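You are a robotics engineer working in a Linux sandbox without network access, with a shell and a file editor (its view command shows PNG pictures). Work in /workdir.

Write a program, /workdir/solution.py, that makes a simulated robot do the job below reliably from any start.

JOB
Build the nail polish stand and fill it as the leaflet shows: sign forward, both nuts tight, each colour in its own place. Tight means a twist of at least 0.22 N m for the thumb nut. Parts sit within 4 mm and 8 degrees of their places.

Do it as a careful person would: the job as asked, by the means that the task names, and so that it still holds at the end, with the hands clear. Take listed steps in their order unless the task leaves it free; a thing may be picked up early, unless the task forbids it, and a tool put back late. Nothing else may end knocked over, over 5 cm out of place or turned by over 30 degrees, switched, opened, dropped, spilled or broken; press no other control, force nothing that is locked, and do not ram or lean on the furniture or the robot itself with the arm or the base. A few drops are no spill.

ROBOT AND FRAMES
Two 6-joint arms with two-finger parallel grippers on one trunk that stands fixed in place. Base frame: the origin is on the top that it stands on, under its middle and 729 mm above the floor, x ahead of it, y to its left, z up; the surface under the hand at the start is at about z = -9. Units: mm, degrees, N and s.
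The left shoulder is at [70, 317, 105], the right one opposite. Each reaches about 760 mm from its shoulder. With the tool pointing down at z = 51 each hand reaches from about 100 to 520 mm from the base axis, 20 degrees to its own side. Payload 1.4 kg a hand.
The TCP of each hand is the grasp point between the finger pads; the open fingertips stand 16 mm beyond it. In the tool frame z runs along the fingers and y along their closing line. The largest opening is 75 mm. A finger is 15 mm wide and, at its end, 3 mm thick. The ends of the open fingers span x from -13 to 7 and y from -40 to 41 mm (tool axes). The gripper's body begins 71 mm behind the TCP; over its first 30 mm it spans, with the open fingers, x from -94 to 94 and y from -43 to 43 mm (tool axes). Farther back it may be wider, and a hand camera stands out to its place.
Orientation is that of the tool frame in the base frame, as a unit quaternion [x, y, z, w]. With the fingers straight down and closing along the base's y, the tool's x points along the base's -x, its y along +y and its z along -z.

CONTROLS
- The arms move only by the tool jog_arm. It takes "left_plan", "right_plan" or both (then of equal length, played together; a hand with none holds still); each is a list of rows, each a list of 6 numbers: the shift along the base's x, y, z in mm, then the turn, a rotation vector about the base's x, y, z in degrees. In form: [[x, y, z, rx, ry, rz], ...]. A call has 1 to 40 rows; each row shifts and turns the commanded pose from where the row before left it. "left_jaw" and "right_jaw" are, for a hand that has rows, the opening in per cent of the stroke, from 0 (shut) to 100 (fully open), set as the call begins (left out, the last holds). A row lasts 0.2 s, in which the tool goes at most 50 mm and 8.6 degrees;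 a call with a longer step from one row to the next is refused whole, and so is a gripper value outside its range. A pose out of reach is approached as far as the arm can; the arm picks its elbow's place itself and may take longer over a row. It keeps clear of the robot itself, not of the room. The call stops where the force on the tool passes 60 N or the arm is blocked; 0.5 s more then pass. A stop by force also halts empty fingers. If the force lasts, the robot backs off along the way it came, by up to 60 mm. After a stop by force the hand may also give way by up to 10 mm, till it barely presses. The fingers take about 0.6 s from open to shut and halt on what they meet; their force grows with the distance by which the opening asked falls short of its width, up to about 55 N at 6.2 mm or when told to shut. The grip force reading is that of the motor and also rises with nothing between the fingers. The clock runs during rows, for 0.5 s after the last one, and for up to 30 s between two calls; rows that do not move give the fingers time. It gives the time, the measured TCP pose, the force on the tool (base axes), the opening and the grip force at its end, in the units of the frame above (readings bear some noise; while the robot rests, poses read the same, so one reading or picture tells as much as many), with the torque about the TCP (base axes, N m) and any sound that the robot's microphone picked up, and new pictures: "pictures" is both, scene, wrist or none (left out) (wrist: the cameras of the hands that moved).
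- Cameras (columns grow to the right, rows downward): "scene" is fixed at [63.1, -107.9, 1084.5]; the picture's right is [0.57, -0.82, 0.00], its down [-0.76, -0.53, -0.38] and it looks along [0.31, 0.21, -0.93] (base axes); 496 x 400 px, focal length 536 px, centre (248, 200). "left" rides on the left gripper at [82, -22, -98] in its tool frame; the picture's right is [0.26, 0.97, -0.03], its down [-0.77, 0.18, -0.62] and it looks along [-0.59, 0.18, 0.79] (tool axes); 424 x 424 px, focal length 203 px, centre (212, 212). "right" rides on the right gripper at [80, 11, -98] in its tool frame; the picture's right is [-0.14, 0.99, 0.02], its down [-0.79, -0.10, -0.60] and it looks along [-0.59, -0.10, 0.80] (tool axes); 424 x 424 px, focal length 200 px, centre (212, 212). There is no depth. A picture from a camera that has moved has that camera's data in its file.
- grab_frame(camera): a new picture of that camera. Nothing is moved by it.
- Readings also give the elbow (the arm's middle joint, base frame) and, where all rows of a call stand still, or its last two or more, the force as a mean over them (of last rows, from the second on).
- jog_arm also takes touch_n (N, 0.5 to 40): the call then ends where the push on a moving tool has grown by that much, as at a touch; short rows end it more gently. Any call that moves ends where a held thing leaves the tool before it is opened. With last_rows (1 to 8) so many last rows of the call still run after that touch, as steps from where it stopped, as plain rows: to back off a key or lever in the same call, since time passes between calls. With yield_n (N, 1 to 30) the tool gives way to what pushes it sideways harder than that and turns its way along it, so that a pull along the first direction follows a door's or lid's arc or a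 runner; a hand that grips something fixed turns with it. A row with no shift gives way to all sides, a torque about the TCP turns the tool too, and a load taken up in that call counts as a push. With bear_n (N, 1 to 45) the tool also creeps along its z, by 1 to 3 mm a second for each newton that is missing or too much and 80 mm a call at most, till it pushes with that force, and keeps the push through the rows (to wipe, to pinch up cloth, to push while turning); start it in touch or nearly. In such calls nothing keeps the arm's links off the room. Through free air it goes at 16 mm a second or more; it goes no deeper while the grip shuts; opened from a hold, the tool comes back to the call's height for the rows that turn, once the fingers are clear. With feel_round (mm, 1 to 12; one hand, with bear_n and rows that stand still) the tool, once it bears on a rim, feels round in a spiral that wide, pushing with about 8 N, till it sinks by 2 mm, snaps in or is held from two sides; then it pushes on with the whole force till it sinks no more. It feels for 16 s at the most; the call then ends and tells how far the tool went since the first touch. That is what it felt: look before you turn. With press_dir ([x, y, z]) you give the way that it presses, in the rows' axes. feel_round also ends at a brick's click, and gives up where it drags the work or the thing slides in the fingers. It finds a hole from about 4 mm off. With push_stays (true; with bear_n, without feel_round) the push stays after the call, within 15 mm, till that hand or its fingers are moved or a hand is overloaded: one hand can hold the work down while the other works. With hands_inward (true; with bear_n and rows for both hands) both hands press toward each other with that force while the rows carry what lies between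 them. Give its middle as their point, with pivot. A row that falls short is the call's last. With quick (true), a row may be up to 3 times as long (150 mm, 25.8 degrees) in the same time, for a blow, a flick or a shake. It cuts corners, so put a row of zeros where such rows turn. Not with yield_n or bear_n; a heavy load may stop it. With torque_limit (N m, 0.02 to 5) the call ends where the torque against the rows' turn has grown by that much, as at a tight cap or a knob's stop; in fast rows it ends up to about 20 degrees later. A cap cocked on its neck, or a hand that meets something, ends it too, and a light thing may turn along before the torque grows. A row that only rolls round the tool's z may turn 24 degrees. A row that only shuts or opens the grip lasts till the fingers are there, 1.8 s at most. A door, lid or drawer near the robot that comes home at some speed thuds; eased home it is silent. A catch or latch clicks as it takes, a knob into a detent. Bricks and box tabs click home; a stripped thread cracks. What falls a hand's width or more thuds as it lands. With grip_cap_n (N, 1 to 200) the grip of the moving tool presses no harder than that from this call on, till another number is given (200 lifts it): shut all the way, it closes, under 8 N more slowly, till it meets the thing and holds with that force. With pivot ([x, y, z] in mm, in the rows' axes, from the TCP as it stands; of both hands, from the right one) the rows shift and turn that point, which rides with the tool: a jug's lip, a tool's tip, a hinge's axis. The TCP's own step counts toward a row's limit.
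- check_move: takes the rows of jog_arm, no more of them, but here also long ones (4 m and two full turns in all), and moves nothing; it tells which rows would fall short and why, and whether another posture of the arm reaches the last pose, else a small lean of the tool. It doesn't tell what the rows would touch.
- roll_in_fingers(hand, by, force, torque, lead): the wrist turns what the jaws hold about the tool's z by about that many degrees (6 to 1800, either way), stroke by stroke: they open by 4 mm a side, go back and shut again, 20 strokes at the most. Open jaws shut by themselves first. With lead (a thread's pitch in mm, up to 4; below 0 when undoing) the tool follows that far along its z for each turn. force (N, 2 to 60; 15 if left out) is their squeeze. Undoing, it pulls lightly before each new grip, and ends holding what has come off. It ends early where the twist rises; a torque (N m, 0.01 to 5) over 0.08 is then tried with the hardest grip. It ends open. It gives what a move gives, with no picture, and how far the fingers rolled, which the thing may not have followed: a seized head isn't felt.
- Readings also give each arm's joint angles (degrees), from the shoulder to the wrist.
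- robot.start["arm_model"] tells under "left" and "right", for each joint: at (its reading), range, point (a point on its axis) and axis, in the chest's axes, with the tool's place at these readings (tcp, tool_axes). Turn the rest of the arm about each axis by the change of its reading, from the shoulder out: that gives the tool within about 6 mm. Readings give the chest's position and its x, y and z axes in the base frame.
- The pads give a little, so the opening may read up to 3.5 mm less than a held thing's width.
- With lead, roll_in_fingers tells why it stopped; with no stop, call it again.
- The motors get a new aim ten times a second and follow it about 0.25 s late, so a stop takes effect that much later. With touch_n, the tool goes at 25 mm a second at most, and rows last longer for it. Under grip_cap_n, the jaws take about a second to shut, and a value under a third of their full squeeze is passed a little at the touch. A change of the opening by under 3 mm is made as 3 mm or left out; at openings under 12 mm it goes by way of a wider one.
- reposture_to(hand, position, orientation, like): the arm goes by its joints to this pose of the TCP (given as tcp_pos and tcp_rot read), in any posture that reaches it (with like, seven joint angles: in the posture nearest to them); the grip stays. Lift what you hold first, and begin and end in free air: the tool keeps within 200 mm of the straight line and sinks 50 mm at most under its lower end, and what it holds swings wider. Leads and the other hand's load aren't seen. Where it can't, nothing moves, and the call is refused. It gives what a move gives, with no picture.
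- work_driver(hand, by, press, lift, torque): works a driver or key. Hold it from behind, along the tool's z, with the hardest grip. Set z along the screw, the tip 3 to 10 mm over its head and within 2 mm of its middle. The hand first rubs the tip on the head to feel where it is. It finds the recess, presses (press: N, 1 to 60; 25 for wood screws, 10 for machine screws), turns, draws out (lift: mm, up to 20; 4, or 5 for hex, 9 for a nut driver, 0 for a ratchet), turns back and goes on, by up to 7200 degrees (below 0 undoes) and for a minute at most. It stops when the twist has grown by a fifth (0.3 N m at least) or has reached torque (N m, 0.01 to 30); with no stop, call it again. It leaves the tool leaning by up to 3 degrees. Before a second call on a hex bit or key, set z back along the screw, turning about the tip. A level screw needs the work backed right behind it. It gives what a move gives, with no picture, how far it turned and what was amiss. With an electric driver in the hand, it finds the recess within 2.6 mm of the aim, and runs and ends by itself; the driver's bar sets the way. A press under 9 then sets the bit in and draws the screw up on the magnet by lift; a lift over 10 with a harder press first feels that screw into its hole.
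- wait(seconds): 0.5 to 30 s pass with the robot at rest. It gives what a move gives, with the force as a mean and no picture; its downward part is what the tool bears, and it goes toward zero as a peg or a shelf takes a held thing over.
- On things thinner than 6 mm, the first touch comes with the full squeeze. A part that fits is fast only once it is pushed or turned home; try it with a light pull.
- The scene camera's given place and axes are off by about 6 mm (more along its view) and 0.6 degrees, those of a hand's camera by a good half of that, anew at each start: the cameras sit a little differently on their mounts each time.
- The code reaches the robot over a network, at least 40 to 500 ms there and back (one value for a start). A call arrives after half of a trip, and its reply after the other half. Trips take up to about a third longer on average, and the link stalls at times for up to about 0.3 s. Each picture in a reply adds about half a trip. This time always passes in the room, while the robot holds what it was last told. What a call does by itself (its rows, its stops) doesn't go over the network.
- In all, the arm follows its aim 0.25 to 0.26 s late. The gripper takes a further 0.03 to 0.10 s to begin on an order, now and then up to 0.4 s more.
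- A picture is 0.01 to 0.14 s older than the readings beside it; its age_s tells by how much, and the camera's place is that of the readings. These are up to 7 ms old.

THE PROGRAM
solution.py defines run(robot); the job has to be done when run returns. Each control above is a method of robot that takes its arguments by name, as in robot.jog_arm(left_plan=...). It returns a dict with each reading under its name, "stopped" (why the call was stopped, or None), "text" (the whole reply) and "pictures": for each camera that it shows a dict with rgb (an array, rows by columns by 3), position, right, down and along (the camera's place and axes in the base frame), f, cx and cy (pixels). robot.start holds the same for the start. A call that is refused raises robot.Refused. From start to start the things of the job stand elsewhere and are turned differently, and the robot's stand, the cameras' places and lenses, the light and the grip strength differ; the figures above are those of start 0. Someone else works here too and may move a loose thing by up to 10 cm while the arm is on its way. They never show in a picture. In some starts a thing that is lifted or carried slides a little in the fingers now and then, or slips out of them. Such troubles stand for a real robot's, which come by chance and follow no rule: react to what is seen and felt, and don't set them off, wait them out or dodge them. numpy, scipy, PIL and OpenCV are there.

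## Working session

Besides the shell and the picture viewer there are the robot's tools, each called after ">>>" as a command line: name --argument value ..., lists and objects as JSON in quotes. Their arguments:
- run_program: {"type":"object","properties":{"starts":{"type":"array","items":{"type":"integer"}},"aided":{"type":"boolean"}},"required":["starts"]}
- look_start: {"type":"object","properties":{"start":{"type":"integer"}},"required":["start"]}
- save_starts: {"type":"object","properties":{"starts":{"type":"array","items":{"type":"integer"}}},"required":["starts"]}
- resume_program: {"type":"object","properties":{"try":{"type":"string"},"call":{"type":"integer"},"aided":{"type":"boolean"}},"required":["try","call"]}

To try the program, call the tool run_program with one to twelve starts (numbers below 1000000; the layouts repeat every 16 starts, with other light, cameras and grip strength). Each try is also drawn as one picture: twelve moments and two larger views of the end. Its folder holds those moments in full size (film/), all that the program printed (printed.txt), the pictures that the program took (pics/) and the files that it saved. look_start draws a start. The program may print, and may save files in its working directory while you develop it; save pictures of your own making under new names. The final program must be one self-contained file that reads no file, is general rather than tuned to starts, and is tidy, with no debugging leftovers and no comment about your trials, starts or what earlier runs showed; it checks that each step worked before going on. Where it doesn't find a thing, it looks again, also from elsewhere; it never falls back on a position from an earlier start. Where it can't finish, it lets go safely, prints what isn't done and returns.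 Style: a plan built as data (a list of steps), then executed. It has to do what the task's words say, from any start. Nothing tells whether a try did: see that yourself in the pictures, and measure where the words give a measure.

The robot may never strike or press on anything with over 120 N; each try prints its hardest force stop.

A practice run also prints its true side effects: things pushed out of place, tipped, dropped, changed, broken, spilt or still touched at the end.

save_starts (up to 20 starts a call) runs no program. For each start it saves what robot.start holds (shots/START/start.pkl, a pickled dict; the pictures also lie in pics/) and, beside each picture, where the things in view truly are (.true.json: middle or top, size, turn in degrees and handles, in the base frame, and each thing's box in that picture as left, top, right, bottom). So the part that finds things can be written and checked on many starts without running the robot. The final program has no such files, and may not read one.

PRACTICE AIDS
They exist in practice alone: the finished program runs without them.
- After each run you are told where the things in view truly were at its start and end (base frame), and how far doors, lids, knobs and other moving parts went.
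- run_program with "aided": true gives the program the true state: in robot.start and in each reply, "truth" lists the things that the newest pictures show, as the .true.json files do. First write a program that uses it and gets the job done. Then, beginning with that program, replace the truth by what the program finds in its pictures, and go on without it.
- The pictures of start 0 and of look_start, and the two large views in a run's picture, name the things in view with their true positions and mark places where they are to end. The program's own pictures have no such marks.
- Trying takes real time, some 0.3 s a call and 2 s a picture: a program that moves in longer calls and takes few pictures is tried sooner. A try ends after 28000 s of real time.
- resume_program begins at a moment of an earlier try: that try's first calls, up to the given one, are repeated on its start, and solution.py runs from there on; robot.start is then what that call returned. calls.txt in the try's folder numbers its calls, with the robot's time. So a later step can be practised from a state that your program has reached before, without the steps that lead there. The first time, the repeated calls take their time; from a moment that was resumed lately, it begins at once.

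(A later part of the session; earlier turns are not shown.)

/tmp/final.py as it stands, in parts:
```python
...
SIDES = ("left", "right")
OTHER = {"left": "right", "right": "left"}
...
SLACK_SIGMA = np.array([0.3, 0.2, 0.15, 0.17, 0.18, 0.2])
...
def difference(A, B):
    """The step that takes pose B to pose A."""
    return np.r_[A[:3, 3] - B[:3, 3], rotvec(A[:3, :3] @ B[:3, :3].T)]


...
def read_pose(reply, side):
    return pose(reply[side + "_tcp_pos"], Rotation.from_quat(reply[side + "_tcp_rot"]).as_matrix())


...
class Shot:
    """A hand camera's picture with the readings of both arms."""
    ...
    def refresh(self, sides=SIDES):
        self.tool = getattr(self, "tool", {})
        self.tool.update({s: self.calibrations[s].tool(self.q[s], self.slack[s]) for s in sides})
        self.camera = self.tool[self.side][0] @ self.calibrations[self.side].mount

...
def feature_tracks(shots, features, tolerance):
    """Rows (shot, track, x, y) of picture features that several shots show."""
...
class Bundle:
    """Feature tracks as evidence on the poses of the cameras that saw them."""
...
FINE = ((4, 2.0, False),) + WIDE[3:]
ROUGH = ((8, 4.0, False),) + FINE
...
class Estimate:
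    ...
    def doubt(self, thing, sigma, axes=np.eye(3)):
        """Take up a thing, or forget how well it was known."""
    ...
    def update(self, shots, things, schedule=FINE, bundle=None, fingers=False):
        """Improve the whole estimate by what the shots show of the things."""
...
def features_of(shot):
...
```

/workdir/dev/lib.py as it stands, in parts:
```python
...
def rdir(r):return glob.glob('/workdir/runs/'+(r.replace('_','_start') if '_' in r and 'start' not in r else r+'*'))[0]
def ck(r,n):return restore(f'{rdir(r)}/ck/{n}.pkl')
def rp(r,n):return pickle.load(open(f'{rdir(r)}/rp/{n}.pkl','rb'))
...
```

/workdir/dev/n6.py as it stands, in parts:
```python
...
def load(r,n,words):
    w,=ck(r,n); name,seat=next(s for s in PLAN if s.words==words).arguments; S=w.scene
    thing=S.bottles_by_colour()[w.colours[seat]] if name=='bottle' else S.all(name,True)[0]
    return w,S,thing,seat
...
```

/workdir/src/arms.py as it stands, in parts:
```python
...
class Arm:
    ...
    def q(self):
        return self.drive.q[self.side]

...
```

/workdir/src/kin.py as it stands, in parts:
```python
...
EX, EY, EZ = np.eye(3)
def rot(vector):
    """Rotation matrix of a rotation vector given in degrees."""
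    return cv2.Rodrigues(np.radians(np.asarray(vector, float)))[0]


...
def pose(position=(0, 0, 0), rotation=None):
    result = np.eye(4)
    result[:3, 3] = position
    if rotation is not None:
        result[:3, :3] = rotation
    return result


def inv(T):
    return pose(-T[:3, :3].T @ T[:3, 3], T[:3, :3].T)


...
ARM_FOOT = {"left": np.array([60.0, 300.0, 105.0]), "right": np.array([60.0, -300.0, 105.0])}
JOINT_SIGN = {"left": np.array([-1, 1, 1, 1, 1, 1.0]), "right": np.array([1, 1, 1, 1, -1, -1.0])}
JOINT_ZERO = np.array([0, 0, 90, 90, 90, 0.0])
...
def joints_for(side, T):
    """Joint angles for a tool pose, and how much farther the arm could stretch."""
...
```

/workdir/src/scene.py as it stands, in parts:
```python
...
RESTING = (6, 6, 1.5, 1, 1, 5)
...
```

```bash
cd /workdir/dev && cat > m13.py <<'E'
from lib import *
np.set_printoptions(suppress=True,linewidth=200,precision=1)
for i,r in enumerate(('037_206','037_191','037_179','037_183')):
    D=pickle.load(open('/tmp/ff_%s.pkl'%r,'rb'));E=ck(r,max(int(f[:-4]) for f in os.listdir(rdir(r)+'/ck')))[0].scene
    for j,side in enumerate(SIDES):
        c=E.calibration[side]
        R=np.array([np.r_[q,rot(-EZ*q[0])@difference(C,C0)[:3],rot(-EZ*q[0])@difference(C,C0)[3:]] for s,q,sh,C0,C in D if s==side and sh>.7])
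        print(r,side,c.joint[:6].round(1),(c.foot[:3,3]-ARM_FOOT[side]).round(0),len(R))
        for lo,hi in ((-90,-55),(-55,-45),(-45,-30),(-30,0),(0,30),(30,50),(50,90)):
            m=(R[:,2]>=lo)&(R[:,2]<hi)
            if m.any():print('   q3',lo,hi,m.sum(),R[m,6:].mean(0),R[m,6:9].std(0))
E
python m13.py; ls /tmp/bulk | head -50
```

```text
037_206 left [ 0.2  0.1  0.2 -2.8  1.3  1.2] [ 6.  2. -2.] 39
   q3 -90 -55 5 [ 0.5  0.5 -1.  -0.   0.4  0. ] [0.5 1.2 0.4]
   q3 -55 -45 5 [ 0.6  1.  -0.9 -0.1  0.3  0.2] [0.6 0.7 0.2]
   q3 -45 -30 8 [ 1.   0.6 -0.6 -0.1  0.4 -0. ] [0.6 1.1 0.2]
   q3 -30 0 8 [ 0.7  0.  -0.1 -0.   0.2 -0. ] [0.3 0.6 0.2]
   q3 0 30 6 [ 0.2  0.5  0.  -0.2  0.1 -0. ] [0.7 0.5 0.4]
   q3 30 50 4 [ 0.8  1.1 -0.  -0.1  0.2 -0.1] [0.5 0.5 0.5]
   q3 50 90 3 [-0.8  0.3 -0.1 -0.  -0.2  0.1] [0.5 0.3 0.1]
037_206 right [ 0.4 -0.3  0.1 -6.7  1.2 -0.3] [-6. -2.  2.] 35
   q3 -90 -55 1 [ 6.4 -8.7 -3.7 -0.3  0.4 -0.2] [0. 0. 0.]
   q3 -55 -45 5 [ 3.  -3.9 -2.9 -0.4  0.4 -0.2] [2.  3.5 1.1]
   q3 -45 -30 8 [ 1.8  0.9 -1.9 -0.4  0.4  0. ] [1.7 2.4 1.6]
   q3 -30 0 7 [ 1.1  0.2 -0.1 -0.3  0.1  0.1] [0.3 0.8 1.2]
   q3 0 30 6 [ 1.3 -0.4 -0.5 -0.1 -0.2  0.1] [0.5 1.1 0.2]
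   q3 30 50 4 [ 1.3  0.6 -1.   0.1 -0.4 -0. ] [0.5 0.6 0.4]
   q3 50 90 4 [ 3.3 -1.6 -1.9  0.1 -0.3  0.2] [3.2 2.  0.7]
037_191 left [-0.5 -0.4  0.4 -1.7  0.4  2.7] [-9.  1.  0.] 39
   q3 -90 -55 6 [ 0.8  1.3 -0.4  0.   0.1  0.1] [0.3 0.7 0.4]
   q3 -55 -45 4 [ 0.2 -0.3 -0.4  0.   0.1 -0.1] [0.4 0.7 0.3]
   q3 -45 -30 8 [ 0.3  0.5 -0.3  0.1  0.1  0.1] [0.3 0.8 0.2]
   q3 -30 0 8 [ 0.4  0.8  0.2 -0.   0.1 -0. ] [0.4 0.5 0.6]
   q3 0 30 6 [-0.1  0.9  0.2  0.   0.1  0. ] [0.2 0.8 0.6]
   q3 30 50 4 [-0.4  0.3 -0.1  0.1 -0.1 -0. ] [0.5 0.3 0.3]
   q3 50 90 3 [-1.1  0.2  0.5  0.1 -0.1  0.1] [0.1 0.9 0.6]
037_191 right [-0.3 -0.2  0.5  3.7  0.1  0.3] [ 9. -2. -1.] 37
   q3 -90 -55 5 [-2.5  2.7 -1.9  0.2  0.1  0.2] [2.9 2.6 0.5]
   q3 -55 -45 4 [ 0.1  2.2 -1.3 -0.  -0.   0.2] [0.3 1.4 0.3]
   q3 -45 -30 9 [-0.2  0.3 -0.3  0.1 -0.1  0.2] [0.7 1.2 0.4]
   q3 -30 0 7 [ 0.4  0.6  0.3  0.1 -0.   0.1] [0.5 1.1 0.9]
   q3 0 30 6 [ 0.7  0.8 -0.2  0.1  0.   0. ] [0.5 0.5 0.4]
   q3 30 50 4 [ 0.4  0.4 -0.3  0.2 -0.2  0.1] [0.5 0.3 0.3]
   q3 50 90 2 [-0.3  0.1  0.2  0.3 -0.1  0.1] [0.2 0.2 0.7]
037_179 left [ 0.6  0.3 -0.2  0.1 -1.  -1.1] [11.  1. -3.] 39
   q3 -90 -55 5 [-0.6  1.5 -0.9  0.1  0.1  0.2] [0.4 0.8 0.6]
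   q3 -55 -45 6 [-0.3  0.7 -0.8 -0.1  0.1  0. ] [0.7 0.8 0.6]
   q3 -45 -30 7 [-0.2  1.4 -0.5 -0.1  0.1  0.1] [0.9 0.8 0.5]
   q3 -30 0 8 [-0.2  1.2 -0.4 -0.1  0.1  0.1] [0.3 0.6 0.4]
   q3 0 30 6 [-0.7  0.8 -0.3 -0.  -0.1  0.1] [0.5 0.3 0.3]
   q3 30 50 4 [-0.4  1.2 -0.4 -0.1  0.1  0.1] [0.4 0.6 0.5]
   q3 50 90 3 [-0.7  1.3 -0.2 -0.1 -0.1  0.1] [0.2 0.8 0.2]
037_179 right [ 0.7  0.3  0.4 -5.5 -0.7 -3.4] [-9. -1.  2.] 39
   q3 -90 -55 4 [ 4.3 -4.9 -3.8  0.2  0.5  0.3] [4.7 2.8 2.1]
   q3 -55 -45 5 [ 2.4 -2.6 -3.3  0.1  0.2  0.2] [2.6 0.9 1. ]
   q3 -45 -30 8 [ 1.  -2.4 -1.5  0.   0.1  0.2] [1.1 1.4 0.8]
   q3 -30 0 8 [ 1.3 -1.1 -0.6 -0.   0.2  0. ] [0.5 0.9 1. ]
   q3 0 30 6 [ 2.5 -2.2 -0.3  0.2 -0.2  0.2] [0.6 1.1 0.8]
   q3 30 50 4 [ 2.1 -0.7 -0.2  0.1 -0.3  0.2] [0.8 0.8 0.3]
   q3 50 90 4 [ 1.3 -1.8 -0.4 -0.  -0.4  0.1] [0.3 0.8 1. ]
037_183 left [ 0.8  0.1  0.2  3.2 -1.5 -0.1] [ 7.  1. -4.] 38
   q3 -90 -55 6 [-1.7 -0.8 -1.3  0.   0.2 -0.1] [1.  1.5 0.8]
   q3 -55 -45 4 [-1.3 -0.3 -2.2  0.2  0.1 -0.1] [0.6 1.2 1.3]
   q3 -45 -30 9 [-0.8  0.9 -1.1  0.  -0.   0. ] [0.3 0.6 0.6]
   q3 -30 0 7 [-0.1  1.3 -0.2 -0.1  0.1 -0. ] [0.5 1.3 0.3]
   q3 0 30 6 [ 0.2  1.3 -0.4 -0.1 -0.1 -0. ] [0.7 0.5 0.3]
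   q3 30 50 4 [-0.1  1.2 -0.3 -0.  -0.  -0.1] [0.3 0.3 0.2]
   q3 50 90 2 [-2.1 -0.7  1.  -0.2  0.   0.2] [0.7 1.9 1.1]
037_183 right [ 0.1  0.3  0.6 -1.4  0.9  1. ] [-7. -1.  3.] 39
   q3 -90 -55 4 [ 0.2  0.5 -0.2 -0.  -0.2  0.1] [0.7 1.4 0.4]
   q3 -55 -45 7 [ 1.   0.9 -0.6 -0.  -0.   0.1] [0.4 1.3 0.6]
   q3 -45 -30 7 [ 0.6  1.2 -0.4 -0.1 -0.2  0.2] [0.6 1.2 0.7]
   q3 -30 0 8 [ 1.   1.2  0.2  0.  -0.1  0.1] [1.1 0.9 0.7]
   q3 0 30 6 [ 0.9  0.1  0.1  0.1 -0.2  0.2] [0.4 0.9 0.5]
   q3 30 50 4 [ 0.4  0.2 -0.3  0.  -0.3  0.2] [0.5 0.4 0.3]
   q3 50 90 3 [ 0.6  0.8 -0.4  0.  -0.4  0.2] [1.  0.9 0.3]
032_start160
032_start173
032_start174
033_start157
033_start161
033_start163
033_start164
033_start165
033_start167
033_start168
033_start171
033_start175
033_start176
034_start177
034_start178
034_start179
034_start180
034_start181
034_start182
034_start183
034_start184
034_start185
034_start186
034_start189
034_start190
035_start187
035_start188
035_start191
035_start192
035_start193
035_start195
035_start196
035_start199
035_start200
035_start205
035_start206
036_start205
037_start179
037_start183
037_start191
037_start206
k_034_179.pkl
k_034_180.pkl
k_034_181.pkl
k_034_183.pkl
k_034_184.pkl
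k_034_185.pkl
k_034_186.pkl
k_034_190.pkl
```

```bash
cd /workdir && cat src/estimate.py; cat dev/m7.py; cat dev/e7.py
```

```text
# ---------------------------------------------------------------- the estimate of the scene

# Schedules of a fit; each stage has a reach and a tolerance in pixels, and tells whether it goes by colour.
WIDE = ((24, 8.0, True), (14, 4.0, True), (7, 2.0, True), (3, 1.2, False), (2, 0.7, False))
FINE = ((4, 2.0, False),) + WIDE[3:]
ROUGH = ((8, 4.0, False),) + FINE
COARSE = ((18, 9.0, False),) + ROUGH[:3]


class Thing:
    """A shape with its pose: in the base frame, or in the tool frame of the hand that holds it."""

    def __init__(self, name, shape, T):
        self.name, self.shape, self.T = name, shape, T
        self.holder = self.index = self.seat = None
        self.tone = np.array([0, 0, 0.005, 0.01])

    @property
    def middle(self):
        return apply(self.T, self.shape.centre)

    def spread(self, sigma, axes=np.eye(3)):
        """The covariance of shifts along some axes and turns about them; a held thing turns about the TCP."""
        steps = linalg.block_diag(axes, axes)
        if self.holder:
            steps[:3, 3:] = cross(np.radians(axes).T, self.T[:3, 3]).T
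        return steps * np.square(sigma) @ steps.T

    def pose_in(self, shot):
        return self.T if self.holder is None else shot.tool[self.holder][0] @ self.T


class Estimate:
    """An iterated Kalman filter over both arms' calibrations and the poses of all things."""

    def __init__(self, start):
        self.calibration = {side: Calibration(side, start) for side in SIDES}
        self.offset = {"left": 0, "right": 32}
        self.covariance = np.zeros((64, 64))
        self.things, self.fixtures = [], []
        self.doubt_arms(1)

    def doubt_arms(self, share):
        """Allow the calibrations to be off by a share of what they may be at first."""
        self.covariance[:64, :64] += np.diag(np.tile(share * np.r_[Calibration.SIGMA, SLACK_SIGMA], 2) ** 2)

    def doubt(self, thing, sigma, axes=np.eye(3)):
        """Take up a thing, or forget how well it was known."""
        if thing.index is None:
            thing.index = len(self.covariance)
            self.covariance = linalg.block_diag(self.covariance, np.eye(6))
        if thing not in self.things:
            self.things.append(thing)
        own = slice(thing.index, thing.index + 6)
        self.covariance[own] = self.covariance[:, own] = 0
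        self.covariance[own, own] = thing.spread(sigma, axes)

    def anchor(self, thing):
        """Take a thing's pose as given, and all else as known against it."""
        own = slice(thing.index, thing.index + 6)
        self.covariance -= self.covariance[:, own] @ np.linalg.solve(self.covariance[own, own], self.covariance[own])
        self.doubt(thing, (0.01,) * 6)

    def saved(self, shot):
        """A function that brings the estimate and a shot back to how they are now."""
        values = [(owner, dict(vars(owner))) for owner in (*self.things, *self.calibration.values())]
        slacks = [(slack, slack.copy()) for side in SIDES for slack in (shot.slack[side], self.calibration[side].slack)]

        def restore():
            for owner, fields in values:
                vars(owner).update(fields)
            for slack, angles in slacks:
                slack[:] = angles
        return restore

    def arm_moved(self, side, degrees):
        """The error that the calibration leaves changes as an arm moves."""
        kept = SLACK_KEPT * math.exp(-degrees / 40)
        own = slice(self.offset[side] + 26, self.offset[side] + 32)
        self.calibration[side].slack = self.calibration[side].slack * kept
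        self.covariance[own] *= kept[:, None]
        self.covariance[:, own] *= kept
        self.covariance[own, own] += np.diag(SLACK_SIGMA ** 2 * (1 - kept ** 2))

    def match(self, shot, thing, reach, by_colour=False):
        colours = colour_map(shot, thing.shape.colour) if by_colour else None
        return EdgeMatch(shot, thing.shape, thing.pose_in(shot), self.blockers(shot, thing), reach, colours,
                         clear_of_hand(shot))

    def blockers(self, shot, thing=None):
        """The (shape, pose) pairs that may hide a thing in a shot."""
        side = OTHER[shot.side]
        if "arm" not in shot.maps:
            shot.maps["arm"] = arm_solids(self.calibration[side], shot.q[side], shot.width[side])
        others = [(other.shape, other.pose_in(shot)) for other in self.things if other is not thing]
        return others + self.fixtures + shot.maps["arm"]

    def try_fit(self, shots, thing, schedule, sigma):
        """Fit one thing with the cameras held as they are; gives its support."""
        firmness = np.linalg.inv(thing.spread(sigma))
        first, matches = thing.T, []
        for reach, scale, by_colour in schedule:
            matches = [m for m in (self.match(shot, thing, reach, by_colour) for shot in shots) if len(m.points) > 3]
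            for _ in range(3):
                H, g = firmness.copy(), firmness @ difference(thing.T, first)
                for match in matches:
                    J = self._own_twists(thing, match.shot)
                    curve, slope = match.equations(thing.pose_in(match.shot), scale)
                    H, g = H + J.T @ curve @ J, g + J.T @ slope
                thing.T = nudged(thing.T, -np.linalg.solve(H, g))
        return sum((match.support() for match in matches), np.zeros(2))

    @staticmethod
    def _own_twists(thing, shot):
        axes = np.eye(3) if thing.holder is None else shot.tool[thing.holder][0][:3, :3]
        return twists(thing.pose_in(shot)[:3, 3], axes)

    def update(self, shots, things, schedule=FINE, bundle=None, fingers=False):
        """Improve the whole estimate by what the shots show of the things."""
        known = len(self.covariance)
        slacks = {id(self.calibration[side].slack): (self.offset[side] + 26, self.calibration[side].slack)
                  for side in SIDES}
        for shot in shots:
            for slack in shot.slack.values():
                slacks.setdefault(id(slack), (known + 6 * (len(slacks) - 2), slack))
        past = [slack for index, slack in slacks.values() if index >= known]
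        firmness = linalg.block_diag(np.linalg.inv(self.covariance), *[np.diag(SLACK_SIGMA ** -2)] * len(past))
        moved = np.concatenate([np.zeros(known)] + past)

        def of_tool(shot, side):
            J, at, slack_at = np.zeros((6, len(moved))), self.offset[side], slacks[id(shot.slack[side])][0]
            J[:, np.r_[at:at + 20, slack_at:slack_at + 6]] = shot.tool[side][1]
            return J

        def of_camera(shot):
            J, at = of_tool(shot, shot.side), self.offset[shot.side] + 20
            J[:, at:at + 6] = twists(shot.camera[:3, 3], shot.tool[shot.side][0][:3, :3])
            return J

        def of_thing(shot, thing):
            J = np.zeros((6, len(moved))) if thing.holder is None else of_tool(shot, thing.holder)
            if thing.index is not None:
                J[:, thing.index:thing.index + 6] = self._own_twists(thing, shot)
            return J

        for shot in shots:
            shot.refresh()
        for reach, scale, by_colour in schedule:
            pairs = [(thing, self.match(shot, thing, reach, by_colour)) for shot in shots for thing in things]
            if fingers:
                pairs += [(finger, EdgeMatch(shot, finger.shape, finger.pose_in(shot), [], 2))
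                          for shot in shots for finger in fingers_in(shot)]
            pairs = [(thing, match) for thing, match in pairs if len(match.points) > 3]
            for _ in range(3):
                H, g = firmness.copy(), firmness @ moved
                if bundle is not None:
                    J = np.vstack([of_camera(shot) for shot in bundle.shots])
                    curve, slope = bundle.equations(scale)
                    H, g = H + J.T @ curve @ J, g + J.T @ slope
                for thing, match in pairs:
                    J = of_thing(match.shot, thing) - of_camera(match.shot)
                    used = np.flatnonzero(J.any(0))
                    curve, slope = match.equations(thing.pose_in(match.shot), scale)
                    H[np.ix_(used, used)] += J[:, used].T @ curve @ J[:, used]
                    g[used] += J[:, used].T @ slope
                step = -np.linalg.solve(H, g)
                moved += step
                for side, at in self.offset.items():
                    self.calibration[side].step(step[at:at + 26])
                for at, slack in slacks.values():
                    slack += step[at:at + 6]
                for thing in self.things:
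                    thing.T = nudged(thing.T, step[thing.index:thing.index + 6])
                for shot in shots:
                    shot.refresh()
        covariance = np.linalg.inv(H)[:known, :known]
        self.covariance = (covariance + covariance.T) / 2
        return {thing: sum((m.support() for t, m in pairs if t is thing), np.zeros(2)) for thing in things}
from lib import *
np.set_printoptions(precision=2,suppress=True,linewidth=200)
def freefit(E,s,starts):
    s.refresh();C0=s.camera.copy();best=[]
    things=[t for t in E.things if not t.holder]
    for d in starts:
        s.camera=nudged(C0,d)
        for reach,scale,_ in ROUGH:
            ms=[(t,m) for t in things for m in [E.match(s,t,reach)] if len(m.points)>3]
            for _ in range(3):
                H=np.eye(6)*.01;g=np.zeros(6)
                for t,m in ms:
                    J=-twists(s.camera[:3,3]);c,sl=m.equations(t.T,scale);H+=J.T@c@J;g+=J.T@sl
                s.camera=nudged(s.camera,-np.linalg.solve(H,g))
        best.append((share(sum(m.support() for t,m in ms)),s.camera.copy()))
    return C0,sorted(best,key=lambda b:-b[0])
if __name__=='__main__':
  for n in sys.argv[2:]:
    E,S,t,sig=tr(sys.argv[1],n);s=S[0];c=E.calibration[s.side]
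    C0,b=freefit(E,s,[np.r_[x,y,0,0,0,0] for x in (-14,-7,0,7,14) for y in (-7,0,7)])
    print(n,s.q[s.side],'slack',s.slack[s.side],'joint',c.joint)
    for sh,C in b[:3]:
        T=lambda C:joints_for(s.side,pose(ARM_FOOT[s.side])@inv(c.foot)@C@inv(c.mount))[0]
        print(round(sh,2),difference(C,C0),'dq',T(C)-T(C0))
def run(robot):
    r=Rec(robot);w=Worker(r);rng=np.random.default_rng(0)
    try:
        w.survey();checkpoint(w);E=w.scene
        P=np.vstack([apply(t.T,t.shape.solids[:4,:3]) for t in E.things if t.name!='bottle'])
        for a in w.arms:
            a.other.go_home();Q=[]
            for q3 in list(np.linspace(-64,-24,22))+list(np.linspace(-20,70,18)):
                best=(0,None)
                for _ in range(500):
                    q=rng.uniform((-70,-70,q3,-70,-45,-100),(70,60,q3,-5,45,100))
                    T=a.calibration.tool(q)[0];C=T@a.calibration.mount
                    if T[2,2]>-0.3 or T[2,3]<60:continue
                    L=apply(inv(C),P);ok=(np.abs(L[:,:2]/np.maximum(L[:,2:],1)-(0,-0.42))<(0.8,0.45)).all(1)&(L[:,2]>60)
                    sc=(ok/np.maximum(np.linalg.norm(L,axis=1),220)).sum()
                    if sc>best[0] and a.gap(q,a.room(more=a.other.solids()),a.balls())>35:best=(sc,q)
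                if best[1] is not None:Q.append(best[1])
            for q in Q:
                try:a.travel(q,look=[a.side]);log('POSE',a.side,q)
                except Failed as e:log('FAILED',e)
        w.stand_clear()
    except Exception: log(traceback.format_exc());print(traceback.format_exc()[-200:])
```

```bash
cd /workdir && cat dev/k1.py dev/lib.py dev/prelude.py dev/e1.py; cat src/scene.py
```

```text
# free camera fits of all distinct shots of a run -> /tmp/bulk/k_RUN.pkl
from lib import *
for run in sys.argv[1:]:
    out=[];last={}
    for n in sorted(int(x.split('/')[-1][:-4]) for x in glob.glob(rdir(run)+'/tr/*')):
        E,S,t,sig=tr(run,n)
        for v in S:
            q=v.q[v.side]
            if v.side in last and np.abs(q-last[v.side]).max()<4:continue
            last[v.side]=q;v.refresh();C0=v.camera.copy()
            things=[x for x in E.things if not x.holder and x is not t]
            for reach,scale,_ in COARSE+FINE[1:]:
                ms=[(x,E.match(v,x,reach)) for x in things];ms=[(x,m) for x,m in ms if len(m.points)>3]
                for _ in range(3):
                    J=-twists(v.camera[:3,3]);P=np.diag([.01]*3+[.3]*3);H=P.copy();g=P@difference(v.camera,C0)
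                    for x,m in ms:
                        c,s=m.equations(x.T,scale);H+=J.T@c@J;g+=J.T@s
                    v.camera=nudged(v.camera,-np.linalg.solve(H,g))
            sup=sum((m.support() for x,m in ms),np.zeros(2))
            if share(sup)>.68:out.append(dict(n=n,side=v.side,q=q,C=v.camera,H=H,C0=C0,held=any(x.holder==v.side for x in E.things)))
    pickle.dump((out,{s:(c.joint,c.foot,c.mount) for s,c in E.calibration.items()}),open('/tmp/bulk/k_%s.pkl'%run,'wb'));print(run,len(out),flush=True)
import os;os.environ['OPENBLAS_NUM_THREADS']='1'
import sys
from u import *
for f in 'kin calib shape edges estimate hand parts arms find colours scene grasps job'.split():exec(compile(open(f'/workdir/src/{f}.py').read(),f'/workdir/src/{f}.py','exec'))
cv2.setNumThreads(1)
def draw(E,v,things=None,s=2,crop=None):
    v.refresh();im=cv2.resize(v.rgb,None,fx=s,fy=s,interpolation=cv2.INTER_CUBIC)
    for t in things or E.things:
        m=E.match(v,t,2)
        if not len(m.points):continue
        m.equations(t.pose_in(v),.6)
        for p,e in zip(m.pixels,m.miss):cv2.circle(im,tuple(np.round((p+.5)*s-.5).astype(int)),1,(0,255,0) if abs(e)<.5 else (0,80,255) if abs(e)<1 else (255,0,0),-1)
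    return im[::-1,::-1]
log=lambda *a:None
show=lambda *a:None
def mkarms(E,start):
    D=Drive(type('R',(),dict(start=start)),E);A=[Arm(s,D,E) for s in SIDES];A[0].other=A[1];A[1].other=A[0];return D,A
def views(E,S):
    for v in S:v.refresh()
    return [dict(rgb=v.rgb,f=v.f,C=inv(E.base.T)@v.camera) for v in S]
import ast
def replies(run):
    out={}
    for blk in open(glob.glob(f'/workdir/runs/{run}*/replies.txt')[0]).read()[1:].split('\n#'):
        d={}
        for l in blk.split('\n')[1:]:
            if ': ' in l:
                k,v=l.split(': ',1)
                try:d[k]=ast.literal_eval(v)
                except Exception:pass
        out[int(blk.split()[0])]=d
    return out
_s=open('/workdir/dev/prelude.py').read()
exec(_s[:_s.index('def log(')]+_s[_s.index('class _P'):])
def rdir(r):return glob.glob('/workdir/runs/'+(r.replace('_','_start') if '_' in r and 'start' not in r else r+'*'))[0]
def ck(r,n):return restore(f'{rdir(r)}/ck/{n}.pkl')
def rp(r,n):return pickle.load(open(f'{rdir(r)}/rp/{n}.pkl','rb'))
def pic(run,name):
    p=json.load(open(f'{rdir(run)}/pics/{name}.json'));p['rgb']=np.array(Image.open(f'{rdir(run)}/pics/{name}.png'))[...,:3];return p
log=lambda *a,**k:None
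record=checkpoint=lambda *a:None
def tr(r,n):return restore(f"{rdir(r)}/tr/{n}.pkl")


# ---- DEV prelude
import os, pickle, traceback
np.set_printoptions(precision=2, suppress=True, linewidth=220)
cv2.setNumThreads(1)
class Rec:
    calls = 0; t = 0; last = None
    def __init__(s, r):
        s.r = r; s.start = r.start; s.Refused = r.Refused
        for k in ('rp', 'tr', 'ck', 'ov'):
            b = '/tmp/bulk/%s/%s' % (os.path.basename(os.getcwd()), k)
            try:
                if not os.path.lexists(k): os.makedirs(b, exist_ok=True); os.symlink(b, k)
            except OSError: pass
    def __getattr__(s, n):
        f = getattr(s.r, n)
        def g(**k):
            Rec.calls += 1; d = f(**k)
            if n == 'check_move':
                if 'short' in d['text']: log('   >> CHECK', d['text'][:260])
                return d
            Rec.t = d.get('time_s', Rec.t); Rec.last = d
            with open('replies.txt', 'a') as o: o.write('#%d %s %s\n%s\n' % (Rec.calls, n, {a: (len(b) if isinstance(b, list) else b) for a, b in k.items()}, d['text']))
            if d.get('pictures'):
                os.makedirs('rp', exist_ok=True); pickle.dump(d, open('rp/%d.pkl' % Rec.calls, 'wb'))
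            extra = [l for l in d['text'].split('\n') if l.strip() and not l.startswith(('left_', 'right_', 'time_s', 'chest', 'left joints', 'right joints'))]
            extra = [l for l in extra if 'icture' not in l and 'rows' not in l[:40]] if not d.get('stopped') else extra
            if d.get('truth') and d.get('pictures'): log(repr(d['truth']), file='truth.txt')
            if extra: log('   >>', ' | '.join(extra)[:300])
            return d
        return g
def log(*a, file='log.txt'):
    with open(file, 'a') as o: print('%d %.0f' % (Rec.calls, Rec.t), *[('%.2f' % x if isinstance(x, float) else x) for x in a], file=o)
def show(E, shots, s=2):
    os.makedirs('ov', exist_ok=True); ims = []
    for v in shots[:4]:
        v.refresh(); im = cv2.resize(v.rgb, None, fx=s, fy=s, interpolation=cv2.INTER_CUBIC)
        for t in E.things:
            m = E.match(v, t, 2)
            if not len(m.points): continue
            m.equations(t.pose_in(v), .6)
            for p, e in zip(m.pixels, m.miss): cv2.circle(im, tuple(np.round((p + .5) * s - .5).astype(int)), 1, (0, 255, 0) if abs(e) < .5 else (0, 80, 255) if abs(e) < 1 else (255, 0, 0), -1)
        ims.append(im[:640][::-1, ::-1, ::-1])
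    if ims: cv2.imwrite('ov/%04d.jpg' % Rec.calls, np.hstack(ims), [1, 88])
class _P(pickle.Pickler):
    def persistent_id(s, o):
        if isinstance(o, Rec): return 'robot'
        if isinstance(o, (type, Shape)):
            for k, v in globals().items():
                if v is o and k[0].isupper() and k != 'Rotation': return k
def checkpoint(*state):
    os.makedirs('ck', exist_ok=True)
    with open('ck/%d.pkl' % Rec.calls, 'wb') as f: _P(f).dump((Rec.calls, state))
    log('CHECKPOINT cpu %.0f' % time.process_time())
def restore(path, robot=None):
    u = pickle.Unpickler(open(path, 'rb'))
    class U(pickle.Unpickler):
        def persistent_load(s, k): return robot if k == 'robot' else globals()[k]
    Rec.calls, state = U(open(path, 'rb')).load()
    return state
def record(*state):
    os.makedirs('tr', exist_ok=True)
    with open('tr/%d.pkl' % Rec.calls, 'wb') as f: _P(f).dump((Rec.calls, state))
RESUME=None
def run(robot):
    r=Rec(robot)
    try:
        w=restore('/workdir/runs/%s_start%s/ck/%d.pkl'%RESUME,r)[0] if RESUME else Worker(r)
        carry_out(r,w);checkpoint(w)
    except Exception: log(traceback.format_exc());print(traceback.format_exc()[-200:])


# ---------------------------------------------------------------- the scene

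BOARD_AREA = ((-125, -600), (250, 345))
FREE_AREA = ((-104, -545), (210, 319))
# The poses in which parts rest when they are not upright.
FALLEN = {"side": [pose((0, 70 * way, 3), rot(EX * 90 * way)) for way in (-1, 1)], "shelf": [], "sign": [],
          "nut": [pose((-9, 0, 11.3), rot(EY * 90)), pose((0, 0, 14), rot(EX * 180))],
          "bottle": [pose((-25, 0, 13.3), rot(EY * 90))]}
LYING_ANYHOW = (8, 8, 3, 4, 4, 6)
RESTING = (6, 6, 1.5, 1, 1, 5)
AT_REST = (2, 2, 0.7, 0.7, 0.7, 1.5)
IN_HAND = (1.5, 0.4, 1.5, 0.7, 2.5, 0.7)
PLAY = {"side": (0.3, 0.2, 0.1, 0.8, 0.05, 0.1), "shelf": (0.5, 0.6, 0.2, 0.1, 0.4, 0.2),
        "sign": (0.6, 1.2, 0.3, 0.1, 1.5, 0.3), "nut": (0.6, 1.2, 0.5, 0.3, 0.3, 0.3)}
SHAPES = {"side": SIDE, "shelf": SHELF, "sign": SIGN, "nut": NUT, "bottle": BOTTLE}
COUNTS = {"side": 2, "shelf": 3, "sign": 1, "nut": 2, "bottle": 12}
# The share of a part's edges that has to be seen for it to count as found, and as still being there.
SUPPORT_TO_FIND = {"side": 0.5, "shelf": 0.6, "sign": 0.55, "nut": 0.62, "bottle": 0.6}
SUPPORT_TO_KEEP = {"side": 0.55, "shelf": 0.6, "sign": 0.48, "nut": 0.55, "bottle": 0.45}
# Tries at aligning a shot: the swing of the first joint within its play, the slide of the stand, the schedule.
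ALIGNMENTS = ((0, 0, ROUGH[:3]), (0, 0, COARSE), (-0.7, 0, COARSE), (0.7, 0, COARSE), (0, 4, COARSE))


def share(support):
    return support[0] / (support[1] + 20)


def turns(count):
    return [pose(rotation=rot(EZ * angle)) for angle in np.arange(count) * 360 / count]


def nearest_shots(shots, point, count=8):
    seeing = [shot for shot in shots if shot.inside(shot.project(point), -20)]
    return sorted(seeing, key=lambda shot: np.linalg.norm(shot.camera[:3, 3] - point)
                  * (2 - sample(clear_of_hand(shot), shot.project([point]))[0]))[:count]


class Scene(Estimate):
    """The stand and the loose parts."""

    def __init__(self, start):
        super().__init__(start)
        self.base = self.bench = None
        self.support, self.mirages = {}, []

    def on_stand(self, x=0.0, y=0.0, z=0.0):
        return self.base.T @ pose((x, y, z))

    def all(self, name, loose=False):
        return [thing for thing in self.things if thing.name == name and not (loose and thing.seat)]

    def base_in(self, shots):
        """The pose of the base as the shots show it."""
        guesses = [by_colour(shots, BASE, pose(), [10], pose(EZ * z), ((100, -300), (550, 500)), np.arange(-90, 90, 4), 1)[0]
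                   for z in range(-6, 50, 9)]
        bases = [Thing("base", BASE, T @ pose(EX * along)) for _, T in sorted(guesses, key=lambda guess: -guess[0])[:2]
                 for along in (0, -10, 10, -20, 20)]
        merits = {base: share(self.try_fit(shots, base, WIDE[1:], (20, 20, 20, 1.5, 1.5, 5))) for base in bases}
        log("base", np.array(list(merits.values())))  # DEV
        if max(merits.values()) < 0.45:
            raise Failed("the base is not in sight")
        return max(bases, key=merits.get).T

    def calibrate(self, shots):
        """Calibrate both arms from many shots, and tie them together by the base, which both see."""
        for side, calibration in self.calibration.items():
            calibration.mount = shifted(calibration.mount, mount_shift([shot for shot in shots if shot.side == side]))
        self.update(shots[:8], [], FINE[1:], fingers=True)
        for shot in shots:
            shot.maps.clear()
            shot.refresh()
        features, with_fingers = [features_of(shot) for shot in shots], self.covariance
        for tolerance, scales in ((0.2, (8, 4, 2, 1)), (0.012, (1, 0.6))):
            self.covariance = with_fingers.copy()
            bundle = Bundle(shots, feature_tracks(shots, features, tolerance))
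            self.update(shots, [], [(0, scale, False) for scale in scales], bundle)
        self.doubt_arms(1)
        seen = {side: self.base_in([shot for shot in shots if shot.side == side]) for side in SIDES}
        middle = sum(seen.values()) / 2
        log("apart", difference(*seen.values()))  # DEV
        for side, calibration in self.calibration.items():
            calibration.foot = shifted(calibration.foot, (middle - seen[side])[:3, 3])
        self.base = base = Thing("base", BASE, pose(middle[:3, 3], rot(EZ * yaw_of(middle))))
        base.seat = (0, 0, 0)
        self.doubt(base, (30, 30, 30, 0.01, 0.01, 5))
        untaught = self.covariance
        self.update(shots, [base], WIDE[1:4], bundle, fingers=True)
        self.covariance = untaught
        self.update(shots, [base], FINE, Bundle(shots, feature_tracks(shots, features, 0.012)), fingers=True)
        self.anchor(base)
        self.bench = base.T
        self.fixtures = [(BENCH, self.bench), (LEAFLET, self.bench @ LEAFLET_POSE), (MAST, pose())]

    def ground(self, area, step=2.5):
        """A grid over an area of the bench, each cell at the height of the broad top there."""
        cells = grid(*area, step) + EZ * TABLE_TOP
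        for shape, T in [(BENCH, self.bench)] + [(thing.shape, thing.T) for thing in self.things if not thing.holder]:
            local = apply(inv(T) @ self.bench, cells)
            for solid in shape.solids[shape.solids[:, 3:5].min(1) > 20]:
                over = (np.abs(local - solid[:3]) < solid[3:6])[..., :2].all(-1)
                cells[over, 2] = np.maximum(cells[over, 2], solid[2] + solid[5] + T[2, 3] - self.bench[2, 3])
        return cells

    def candidates(self, shots, name, rest, area):
        """Poses at which a part of this kind may be in this rest pose, the likeliest first."""
        board, shape, upright = shifted(self.bench, EZ * BOARD_TOP), SHAPES[name], abs(rest[2, 2]) > 0.9
        if name in ("nut", "bottle"):
            others = [(thing.shape, thing.T) for thing in self.things if not thing.holder] + self.fixtures
            guesses = by_edges(shots, shape, [turn @ rest for turn in turns(1 if upright else 36)], self.bench,
                               self.ground(area), others, 400)
        elif name == "side":
            guesses = by_colour(shots, shape, rest, (35, 60, 100) if upright else (5,), board, area, np.arange(0, 360, 5), 12)
        else:
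            levels = (10,) if name == "shelf" else (5, 30)
            guesses = [(score, T @ pose(EY * along)) for lift in (10, 0) for score, T in
                       by_colour(shots, shape, rest, levels, shifted(board, EZ * lift), area, np.arange(-90, 90, 4), 12)
                       for along in (0, -14, 14)]
        return [T for _, T in sorted(guesses, key=lambda guess: -guess[0])]

    def missing(self, name):
        return COUNTS[name] - len(self.all(name))

    def merit(self, shots, thing, sigma):
        """Fit a thing that is only suspected; gives how well the shots bear it out."""
        if self.overlaps(thing):
            return 0
        schedule = {"side": ROUGH, "shelf": WIDE[1:], "sign": WIDE[1:]}.get(thing.name, FINE)
        support = self.try_fit(nearest_shots(shots, thing.middle), thing, schedule, sigma)
        mirage = any(np.linalg.norm(difference(thing.T, T)) < 15 for T in self.mirages)
        return 0 if mirage or self.overlaps(thing) else share(support)

    def suspects(self, shots, name, area, rests, sigma, count=48):
        """Things of a kind that the shots may show in an area, the likeliest first."""
        things = []
        for rest in rests:
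            guesses = (Thing(name, SHAPES[name], T) for T in self.candidates(shots, name, rest, area))
            things += itertools.islice(itertools.filterfalse(self.overlaps, guesses), count)
        merits = {thing: self.merit(shots, thing, sigma) for thing in things}
        return sorted((thing for thing in things if merits[thing] > 0.4), key=merits.get, reverse=True)

    def find(self, shots, name, area):
        """Take up the parts of a kind as they are laid out, as far as the shots show them."""
        sigma = LYING_ANYHOW if name == "side" else RESTING
        for thing in self.suspects(shots, name, area, [pose()], sigma):
            if self.missing(name) and self.merit(shots, thing, sigma) > SUPPORT_TO_FIND[name]:
                self.doubt(thing, sigma)
                self.update(nearest_shots(shots, thing.middle), [thing], FINE[1:])
                log("found", name, (inv(self.base.T) @ thing.T)[:3, 3], rotvec(inv(self.base.T) @ thing.T))  # DEV

    def stand_seen(self):
        """Whether the last shots leave the stand where it was."""
        good, total = sum((support for thing, support in self.support.items() if thing.seat), np.zeros(2))
        log("stand", good, total, file="stand.txt")  # DEV
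        return good > 0.42 * (total - 100)

    def find_stand(self, shots):
        """Find the stand after it has been moved, with all that is on it."""
        before, fits = self.base.T, []
        parts = {thing: inv(before) @ thing.T for thing in self.things if thing.seat}
        guesses = by_colour(shots, BASE, pose(), [10], before, ((-130, -130), (130, 130)), np.arange(-60, 61, 4), 6)
        for T in [before] + [T @ pose(EX * along) for _, T in guesses for along in (0, -12, 12)]:
            self.move_stand(parts, T)
            fits.append((share(self.try_fit(shots, self.base, WIDE[1:], (20, 20, 0.1, 0.01, 0.01, 8))), self.base.T))
        self.move_stand(parts, max(fits, key=lambda fit: fit[0])[1])
        log("STAND", difference(self.base.T, before), [fit[0] for fit in fits])  # DEV
        self.shaken(4)
        self.doubt_arms(0.05)
        self.support = self.update(shots, [thing for thing in self.things if not thing.holder], ROUGH)

    @staticmethod
    def move_stand(parts, T):
        for thing, on_base in parts.items():
            thing.T = T @ on_base

    def face_sign(self, shots, sign):
        """Turn the sign's frame so that its front is the lettered face; gives whether that was so already."""
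        front, back = (lettering(shots, sign.T @ turn) for turn in turns(2))
        log("lettering", front, back)  # DEV
        if back > front:
            sign.T = sign.T @ turns(2)[1]
        return back <= front

    def note_looks(self, shots, things):
        """Note the colours of the bottles, the lettered face of the sign and the side on which a nut has its boss."""
        for thing in things:
            if thing.name == "sign":
                self.face_sign(shots, thing)
            elif thing.name == "nut" and right_way_round(shots, thing.T) < -0.3:
                thing.T = thing.T @ pose((0, 0, 18), rot(EX * 180))
            elif thing.name == "bottle":
                thing.tone = thing.tone + sum(body_tone(shot, thing.pose_in(shot), self.blockers(shot, thing)) for shot in shots)

    def bottles_by_colour(self):
        bottles = self.all("bottle")
        return dict(zip(name_colours([bottle.tone[:3] / bottle.tone[3] for bottle in bottles], IN_BOTTLE)[0], bottles))

    def free_places(self, thing, random, count=150):
        """Poses at which a thing can be set down on the board or its battens; a side needs a slot."""
        if thing.name == "side":
            slots = [self.on_stand(*seat) for seat in SEATS["side"]]
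            others = [other.T[:3, 3] for other in self.all("side") if other is not thing]
            yield from (T for T in slots if all(np.linalg.norm(T[:3, 3] - other) > 30 for other in others))
            return
        others = Obstacles([(other.shape, other.T) for other in self.things if other is not thing and not other.holder]
                           + self.fixtures)
        rests = [pose()] + FALLEN[thing.name]
        for _ in range(40 * count):
            x, y, z, yaw = *random.uniform(*FREE_AREA), BOARD_TOP, random.uniform(0, 360)
            if thing.name in ("shelf", "sign") and random.random() < 0.04:
                x, y, z, yaw = (80, np.mean(BATTENS), BATTEN_TOP, 180 * (yaw > 180)) + random.uniform(-1, 1, 4) * (95, 30, 0, 20)
            place = pose((x, y, z), rot(EZ * yaw)) @ rests[random.integers(len(rests))]
            balls = moved_balls(place, thing.shape.balls())
            if z > BOARD_TOP or (balls[:, :2] > FREE_AREA[0]).all() and (balls[:, :2] < FREE_AREA[1]).all():
                balls[:, 2], balls[:, 3] = np.maximum(balls[:, 2], z + 16), 0
                if others.gap(moved_balls(self.bench, balls)) > 15.5:
                    count -= 1
                    yield self.bench @ place
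            if not count:
                break

    def overlaps(self, thing):
        solids = thing.shape.solids
        cores = moved_balls(thing.T, np.c_[solids[:, :3], 0.7 * solids[:, 3:6].min(1)])
        others = [(other.shape, other.T) for other in self.things if other is not thing and other.holder is None]
        return Obstacles(others + self.fixtures[thing.name == "side":]).gap(cores) < -1.7

    def true_seat(self, name, near, fit):
        """The pose of the seat near a pose, going by where the parts that carry it truly are."""
        def shift_at(point):
            part = min((thing for thing in self.things if thing.seat),
                       key=lambda thing: thing.shape.distance(apply(inv(thing.T), [point]))[0])
            return apply(part.T @ inv(self.on_stand(*part.seat)), point) - point

        T = min((self.on_stand(*seat) for seat in SEATS[name]), key=lambda T: np.linalg.norm((T - near)[:3, 3]))
        shifts = np.array([shift_at(point + EZ * fit.depth) for point in apply(T, fit.feet)])
        return nudged(T, np.r_[shifts.mean(0), 0, 0, math.degrees((shifts[0] - shifts[-1]) @ T[:3, 0] / (2 * RAIL_Y))])

    def shaken(self, slide=0.2):
        """Allow for the stand sliding on the board, and for the seated parts moving within their play."""
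        together = np.zeros((len(self.covariance), 3))
        for thing in self.things:
            if thing.seat:
                swing = np.r_[cross(EZ, (thing.T - self.base.T)[:3, 3]), np.degrees(EZ)] / 150
                together[thing.index:thing.index + 6] = slide * np.c_[np.eye(6, 2), swing]
                if thing.name in PLAY:
                    self.doubt(thing, PLAY[thing.name], self.base.T[:3, :3])
        self.covariance += together @ together.T

    def likely_poses(self, thing, shot):
        """Poses to start a fit from: the known one, then such as a nudge or a slip in the fingers gives."""
        T = thing.T
        if thing.holder is None:
            swung = [pose(thing.middle, rot(EZ * angle)) @ pose(-thing.middle) @ T for angle in (-8, 8, -16, 16)]
            slid = [shifted(T, far * turn[:3, 0]) for far in (2.5, 6) for turn in turns(6)]
            lengthwise = [T @ pose(EY * along) for along in (-14, 14) if thing.shape.half[1] > 100]
            return [T] + swung * int(T[2, 2] < 0.9) + slid + lengthwise
        down = unit(-shot.tool[thing.holder][0][2, :3] * (1, 0, 1))
        angles = (0, -6, 6) if thing.name == "bottle" else (0, -6, 6, -14, 14, -25, 25)
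        slips = sorted(itertools.product(range(-4, 30, 4), angles), key=lambda slip: abs(slip[0] - 1) + 2 * abs(slip[1]))
        return [pose(rotation=rot(EY * angle)) @ shifted(T, down * far) for far, angle in slips]

    def align(self, shots, without=None):
        """Bring new shots into line with the things at rest."""
        things, covariance = [thing for thing in self.things if not thing.holder and thing is not without], self.covariance
        self.support = dict.fromkeys(things, np.zeros(2))
        for shot in shots:
            begin, fits = self.saved(shot), []
            for swing, slide, schedule in ALIGNMENTS:
                begin()
                shot.slack[shot.side][0] += swing
                self.covariance = covariance.copy()
                if slide:
                    self.shaken(slide)
                support = self.update([shot], things, schedule)
                good, total = sum(support.values())
                fits.append((share((good, total)) - 0.02 * len(fits), self.saved(shot), support))
                if good > 0.76 * total - 15:
                    break
            _, best, support = max(fits, key=lambda fit: fit[0])
            if len(fits) > 1: log("ALIGN", shot.side, np.array([fit[0] for fit in fits]), total)  # DEV
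            best()
            self.support = {thing: self.support[thing] + support[thing] for thing in things}
        self.covariance = covariance
        for shot in shots:
            shot.refresh()

    def refit(self, shots, thing, sigma, least):
        """Look for a thing at its likely poses; gives whether it is at one."""
        before, best = thing.T, (least, None)
        for T, schedule in itertools.product(self.likely_poses(thing, shots[0]), (FINE, WIDE[1:] if thing.shape.colour else ROUGH)):
            thing.T = T
            good, total = self.try_fit(shots, thing, schedule, np.multiply(sigma, 2))
            unlikely = min(0.012 * np.linalg.norm(difference(thing.T, before)), 0.08)
            best = max(best, (good / (total + 4) - unlikely, thing.T), key=lambda pair: pair[0])
            if best[0] > (0.8 if schedule is FINE else 0.74):
                break
        thing.T = before if best[1] is None else best[1]
        log("track" if best[1] is not None else "LOST", thing.name, difference(thing.T, before), best[0], total)  # DEV
        return best[1] is not None

    def reseat(self, shots):
        """Fit afresh, from their seats, those parts of the stand that the shots don't bear out."""
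        for thing, support in self.support.items():
            if thing.seat and thing.name in PLAY and support[1] > 60 and share(support) < 0.4:
                before, thing.T = thing.T, self.on_stand(*thing.seat)
                if share(self.try_fit(shots, thing, FINE, PLAY[thing.name])) < max(share(support) + 0.15, 0.5):
                    thing.T = before
                else: log("RESEAT", thing.name, difference(thing.T, before), share(support))  # DEV

    def share_in_sight(self, shots, thing):
        """The share of a thing's edges that other things don't hide."""
        return sum(self.match(shot, thing, 0).weight.sum() + 0.1 for shot in shots) / sum(
            EdgeMatch(shot, thing.shape, thing.T, [], 0, free=clear_of_hand(shot)).weight.sum() + 0.1 for shot in shots)

    def track(self, shots, thing, sigma):
        """Measure a thing anew against the things around it; gives whether it is near its known pose.

        A resting thing that others hide keeps its pose.
        """
        record(self, shots, thing, sigma)  # DEV
        self.align(shots, thing)
        self.reseat(shots)
        covered = not thing.holder and self.share_in_sight(shots, thing) < 0.3
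        if covered: log("COVERED", thing.name)  # DEV
        seen = not covered and self.refit(shots, thing, sigma, SUPPORT_TO_KEEP[thing.name])
        if seen:
            self.doubt(thing, sigma)
        others = [other for other in self.things if other is not thing and not other.holder
                  and not (thing.holder and other.name == "bottle")]
        self.support.update(self.update(shots, [thing] * seen + others, FINE[1:]))
        show(self, shots)  # DEV
        return seen or covered

    def gone(self, shots, point, within=170):
        """The loose things near a point that the shots should show plainly, but don't."""
        doubtful = [thing for thing, (good, total) in self.support.items() if total > 40 and good < 0.3 * total
                    and not thing.seat and not thing.holder and np.linalg.norm(thing.T[:3, 3] - point) < within]
        return [thing for thing in doubtful if not self.refit(shots, thing, AT_REST, 0.44)]
```

```bash
cd /workdir/dev && nproc && cat > m14.py <<'E'
import lib
from lib import *
r=sys.argv[1]
w=ck(r,max(int(f[:-4]) for f in os.listdir(rdir(r)+'/ck')))[0];E=w.scene
D=pickle.load(open('/tmp/ff_%s.pkl'%r,'rb'))
S=[]
for n in sorted(int(f[:-4]) for f in os.listdir(rdir(r)+'/rp')):
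    d=rp(r,n)
    for side in SIDES:
        if side in d['pictures']:
            s=Shot(d,side,E.calibration);s.slack={k:np.zeros(6) for k in SIDES};s.n=n;s.raw=(np.delete(d[side+"_joint angles"],2)-JOINT_ZERO)*JOINT_SIGN[side];s.read=read_pose(d,side)
            c=E.calibration[side]
            for sd,q,sh,C0,C in D:
                if sd==side and np.abs(q-s.q[side]).max()<1e-6 and sh>.6:
                    T=lambda C:joints_for(side,pose(ARM_FOOT[side])@inv(c.foot)@C@inv(c.mount))[0]
                    dq=T(C)-T(C0)
                    if np.abs(dq).max()<8:s.slack[side][:]=dq
            S.append(s)
print(len(S))
for s in S:s.slack[OTHER[s.side]]=E.calibration[OTHER[s.side]].slack;s.refresh()
SLACK_SIGMA[:]=np.array([1,2,3,2,1,1.])
F=[features_of(s) for s in S]
things=[t for t in E.things]
for t in things:
    if t.name!='base':E.doubt(t,RESTING)
cov=E.covariance.copy()
for tol,sch in((0.03,ROUGH[:3]),(0.012,FINE)):
    E.covariance=cov.copy()
    B=Bundle(S,feature_tracks(S,F,tol));sup=E.update(S,things,sch,B)
    print(len(B.error),np.median(B.error),sum(sup.values()),flush=True)
cnt=np.bincount(B.shot,B.error<.7,len(S))
pickle.dump(([dict(n=s.n,side=s.side,q=s.q[s.side],raw=s.raw,read=s.read,C=s.camera,cnt=k) for s,k in zip(S,cnt)],{s:(c.joint,c.foot,c.mount) for s,c in E.calibration.items()}),open('/tmp/bulk/fb_%s.pkl'%r,'wb'))
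E
for r in 206 191 179 183; do python m14.py 037_$r > /tmp/m14_$r.txt 2>&1 & done; wait; tail -n 5 /tmp/m14_*.txt
```

```text
2
==> /tmp/m14_179.txt <==
103
9423 0.47733535903029406 [65126.73 72770.11]
10674 0.40110645223460006 [66837.87 72924.1 ]

==> /tmp/m14_183.txt <==
101
9426 0.49884208778813177 [63583.16 69795.31]
10707 0.3828844498485209 [65152.92 69952.8 ]

==> /tmp/m14_191.txt <==
101
9706 0.4895288140591718 [68917.14 75757.99]
10588 0.3972154707205343 [71137.47 76017.02]

==> /tmp/m14_206.txt <==
103
9255 0.5452261867083711 [64541.83 72547.26]
10497 0.4421726255888398 [66781.15 73015.94]
```

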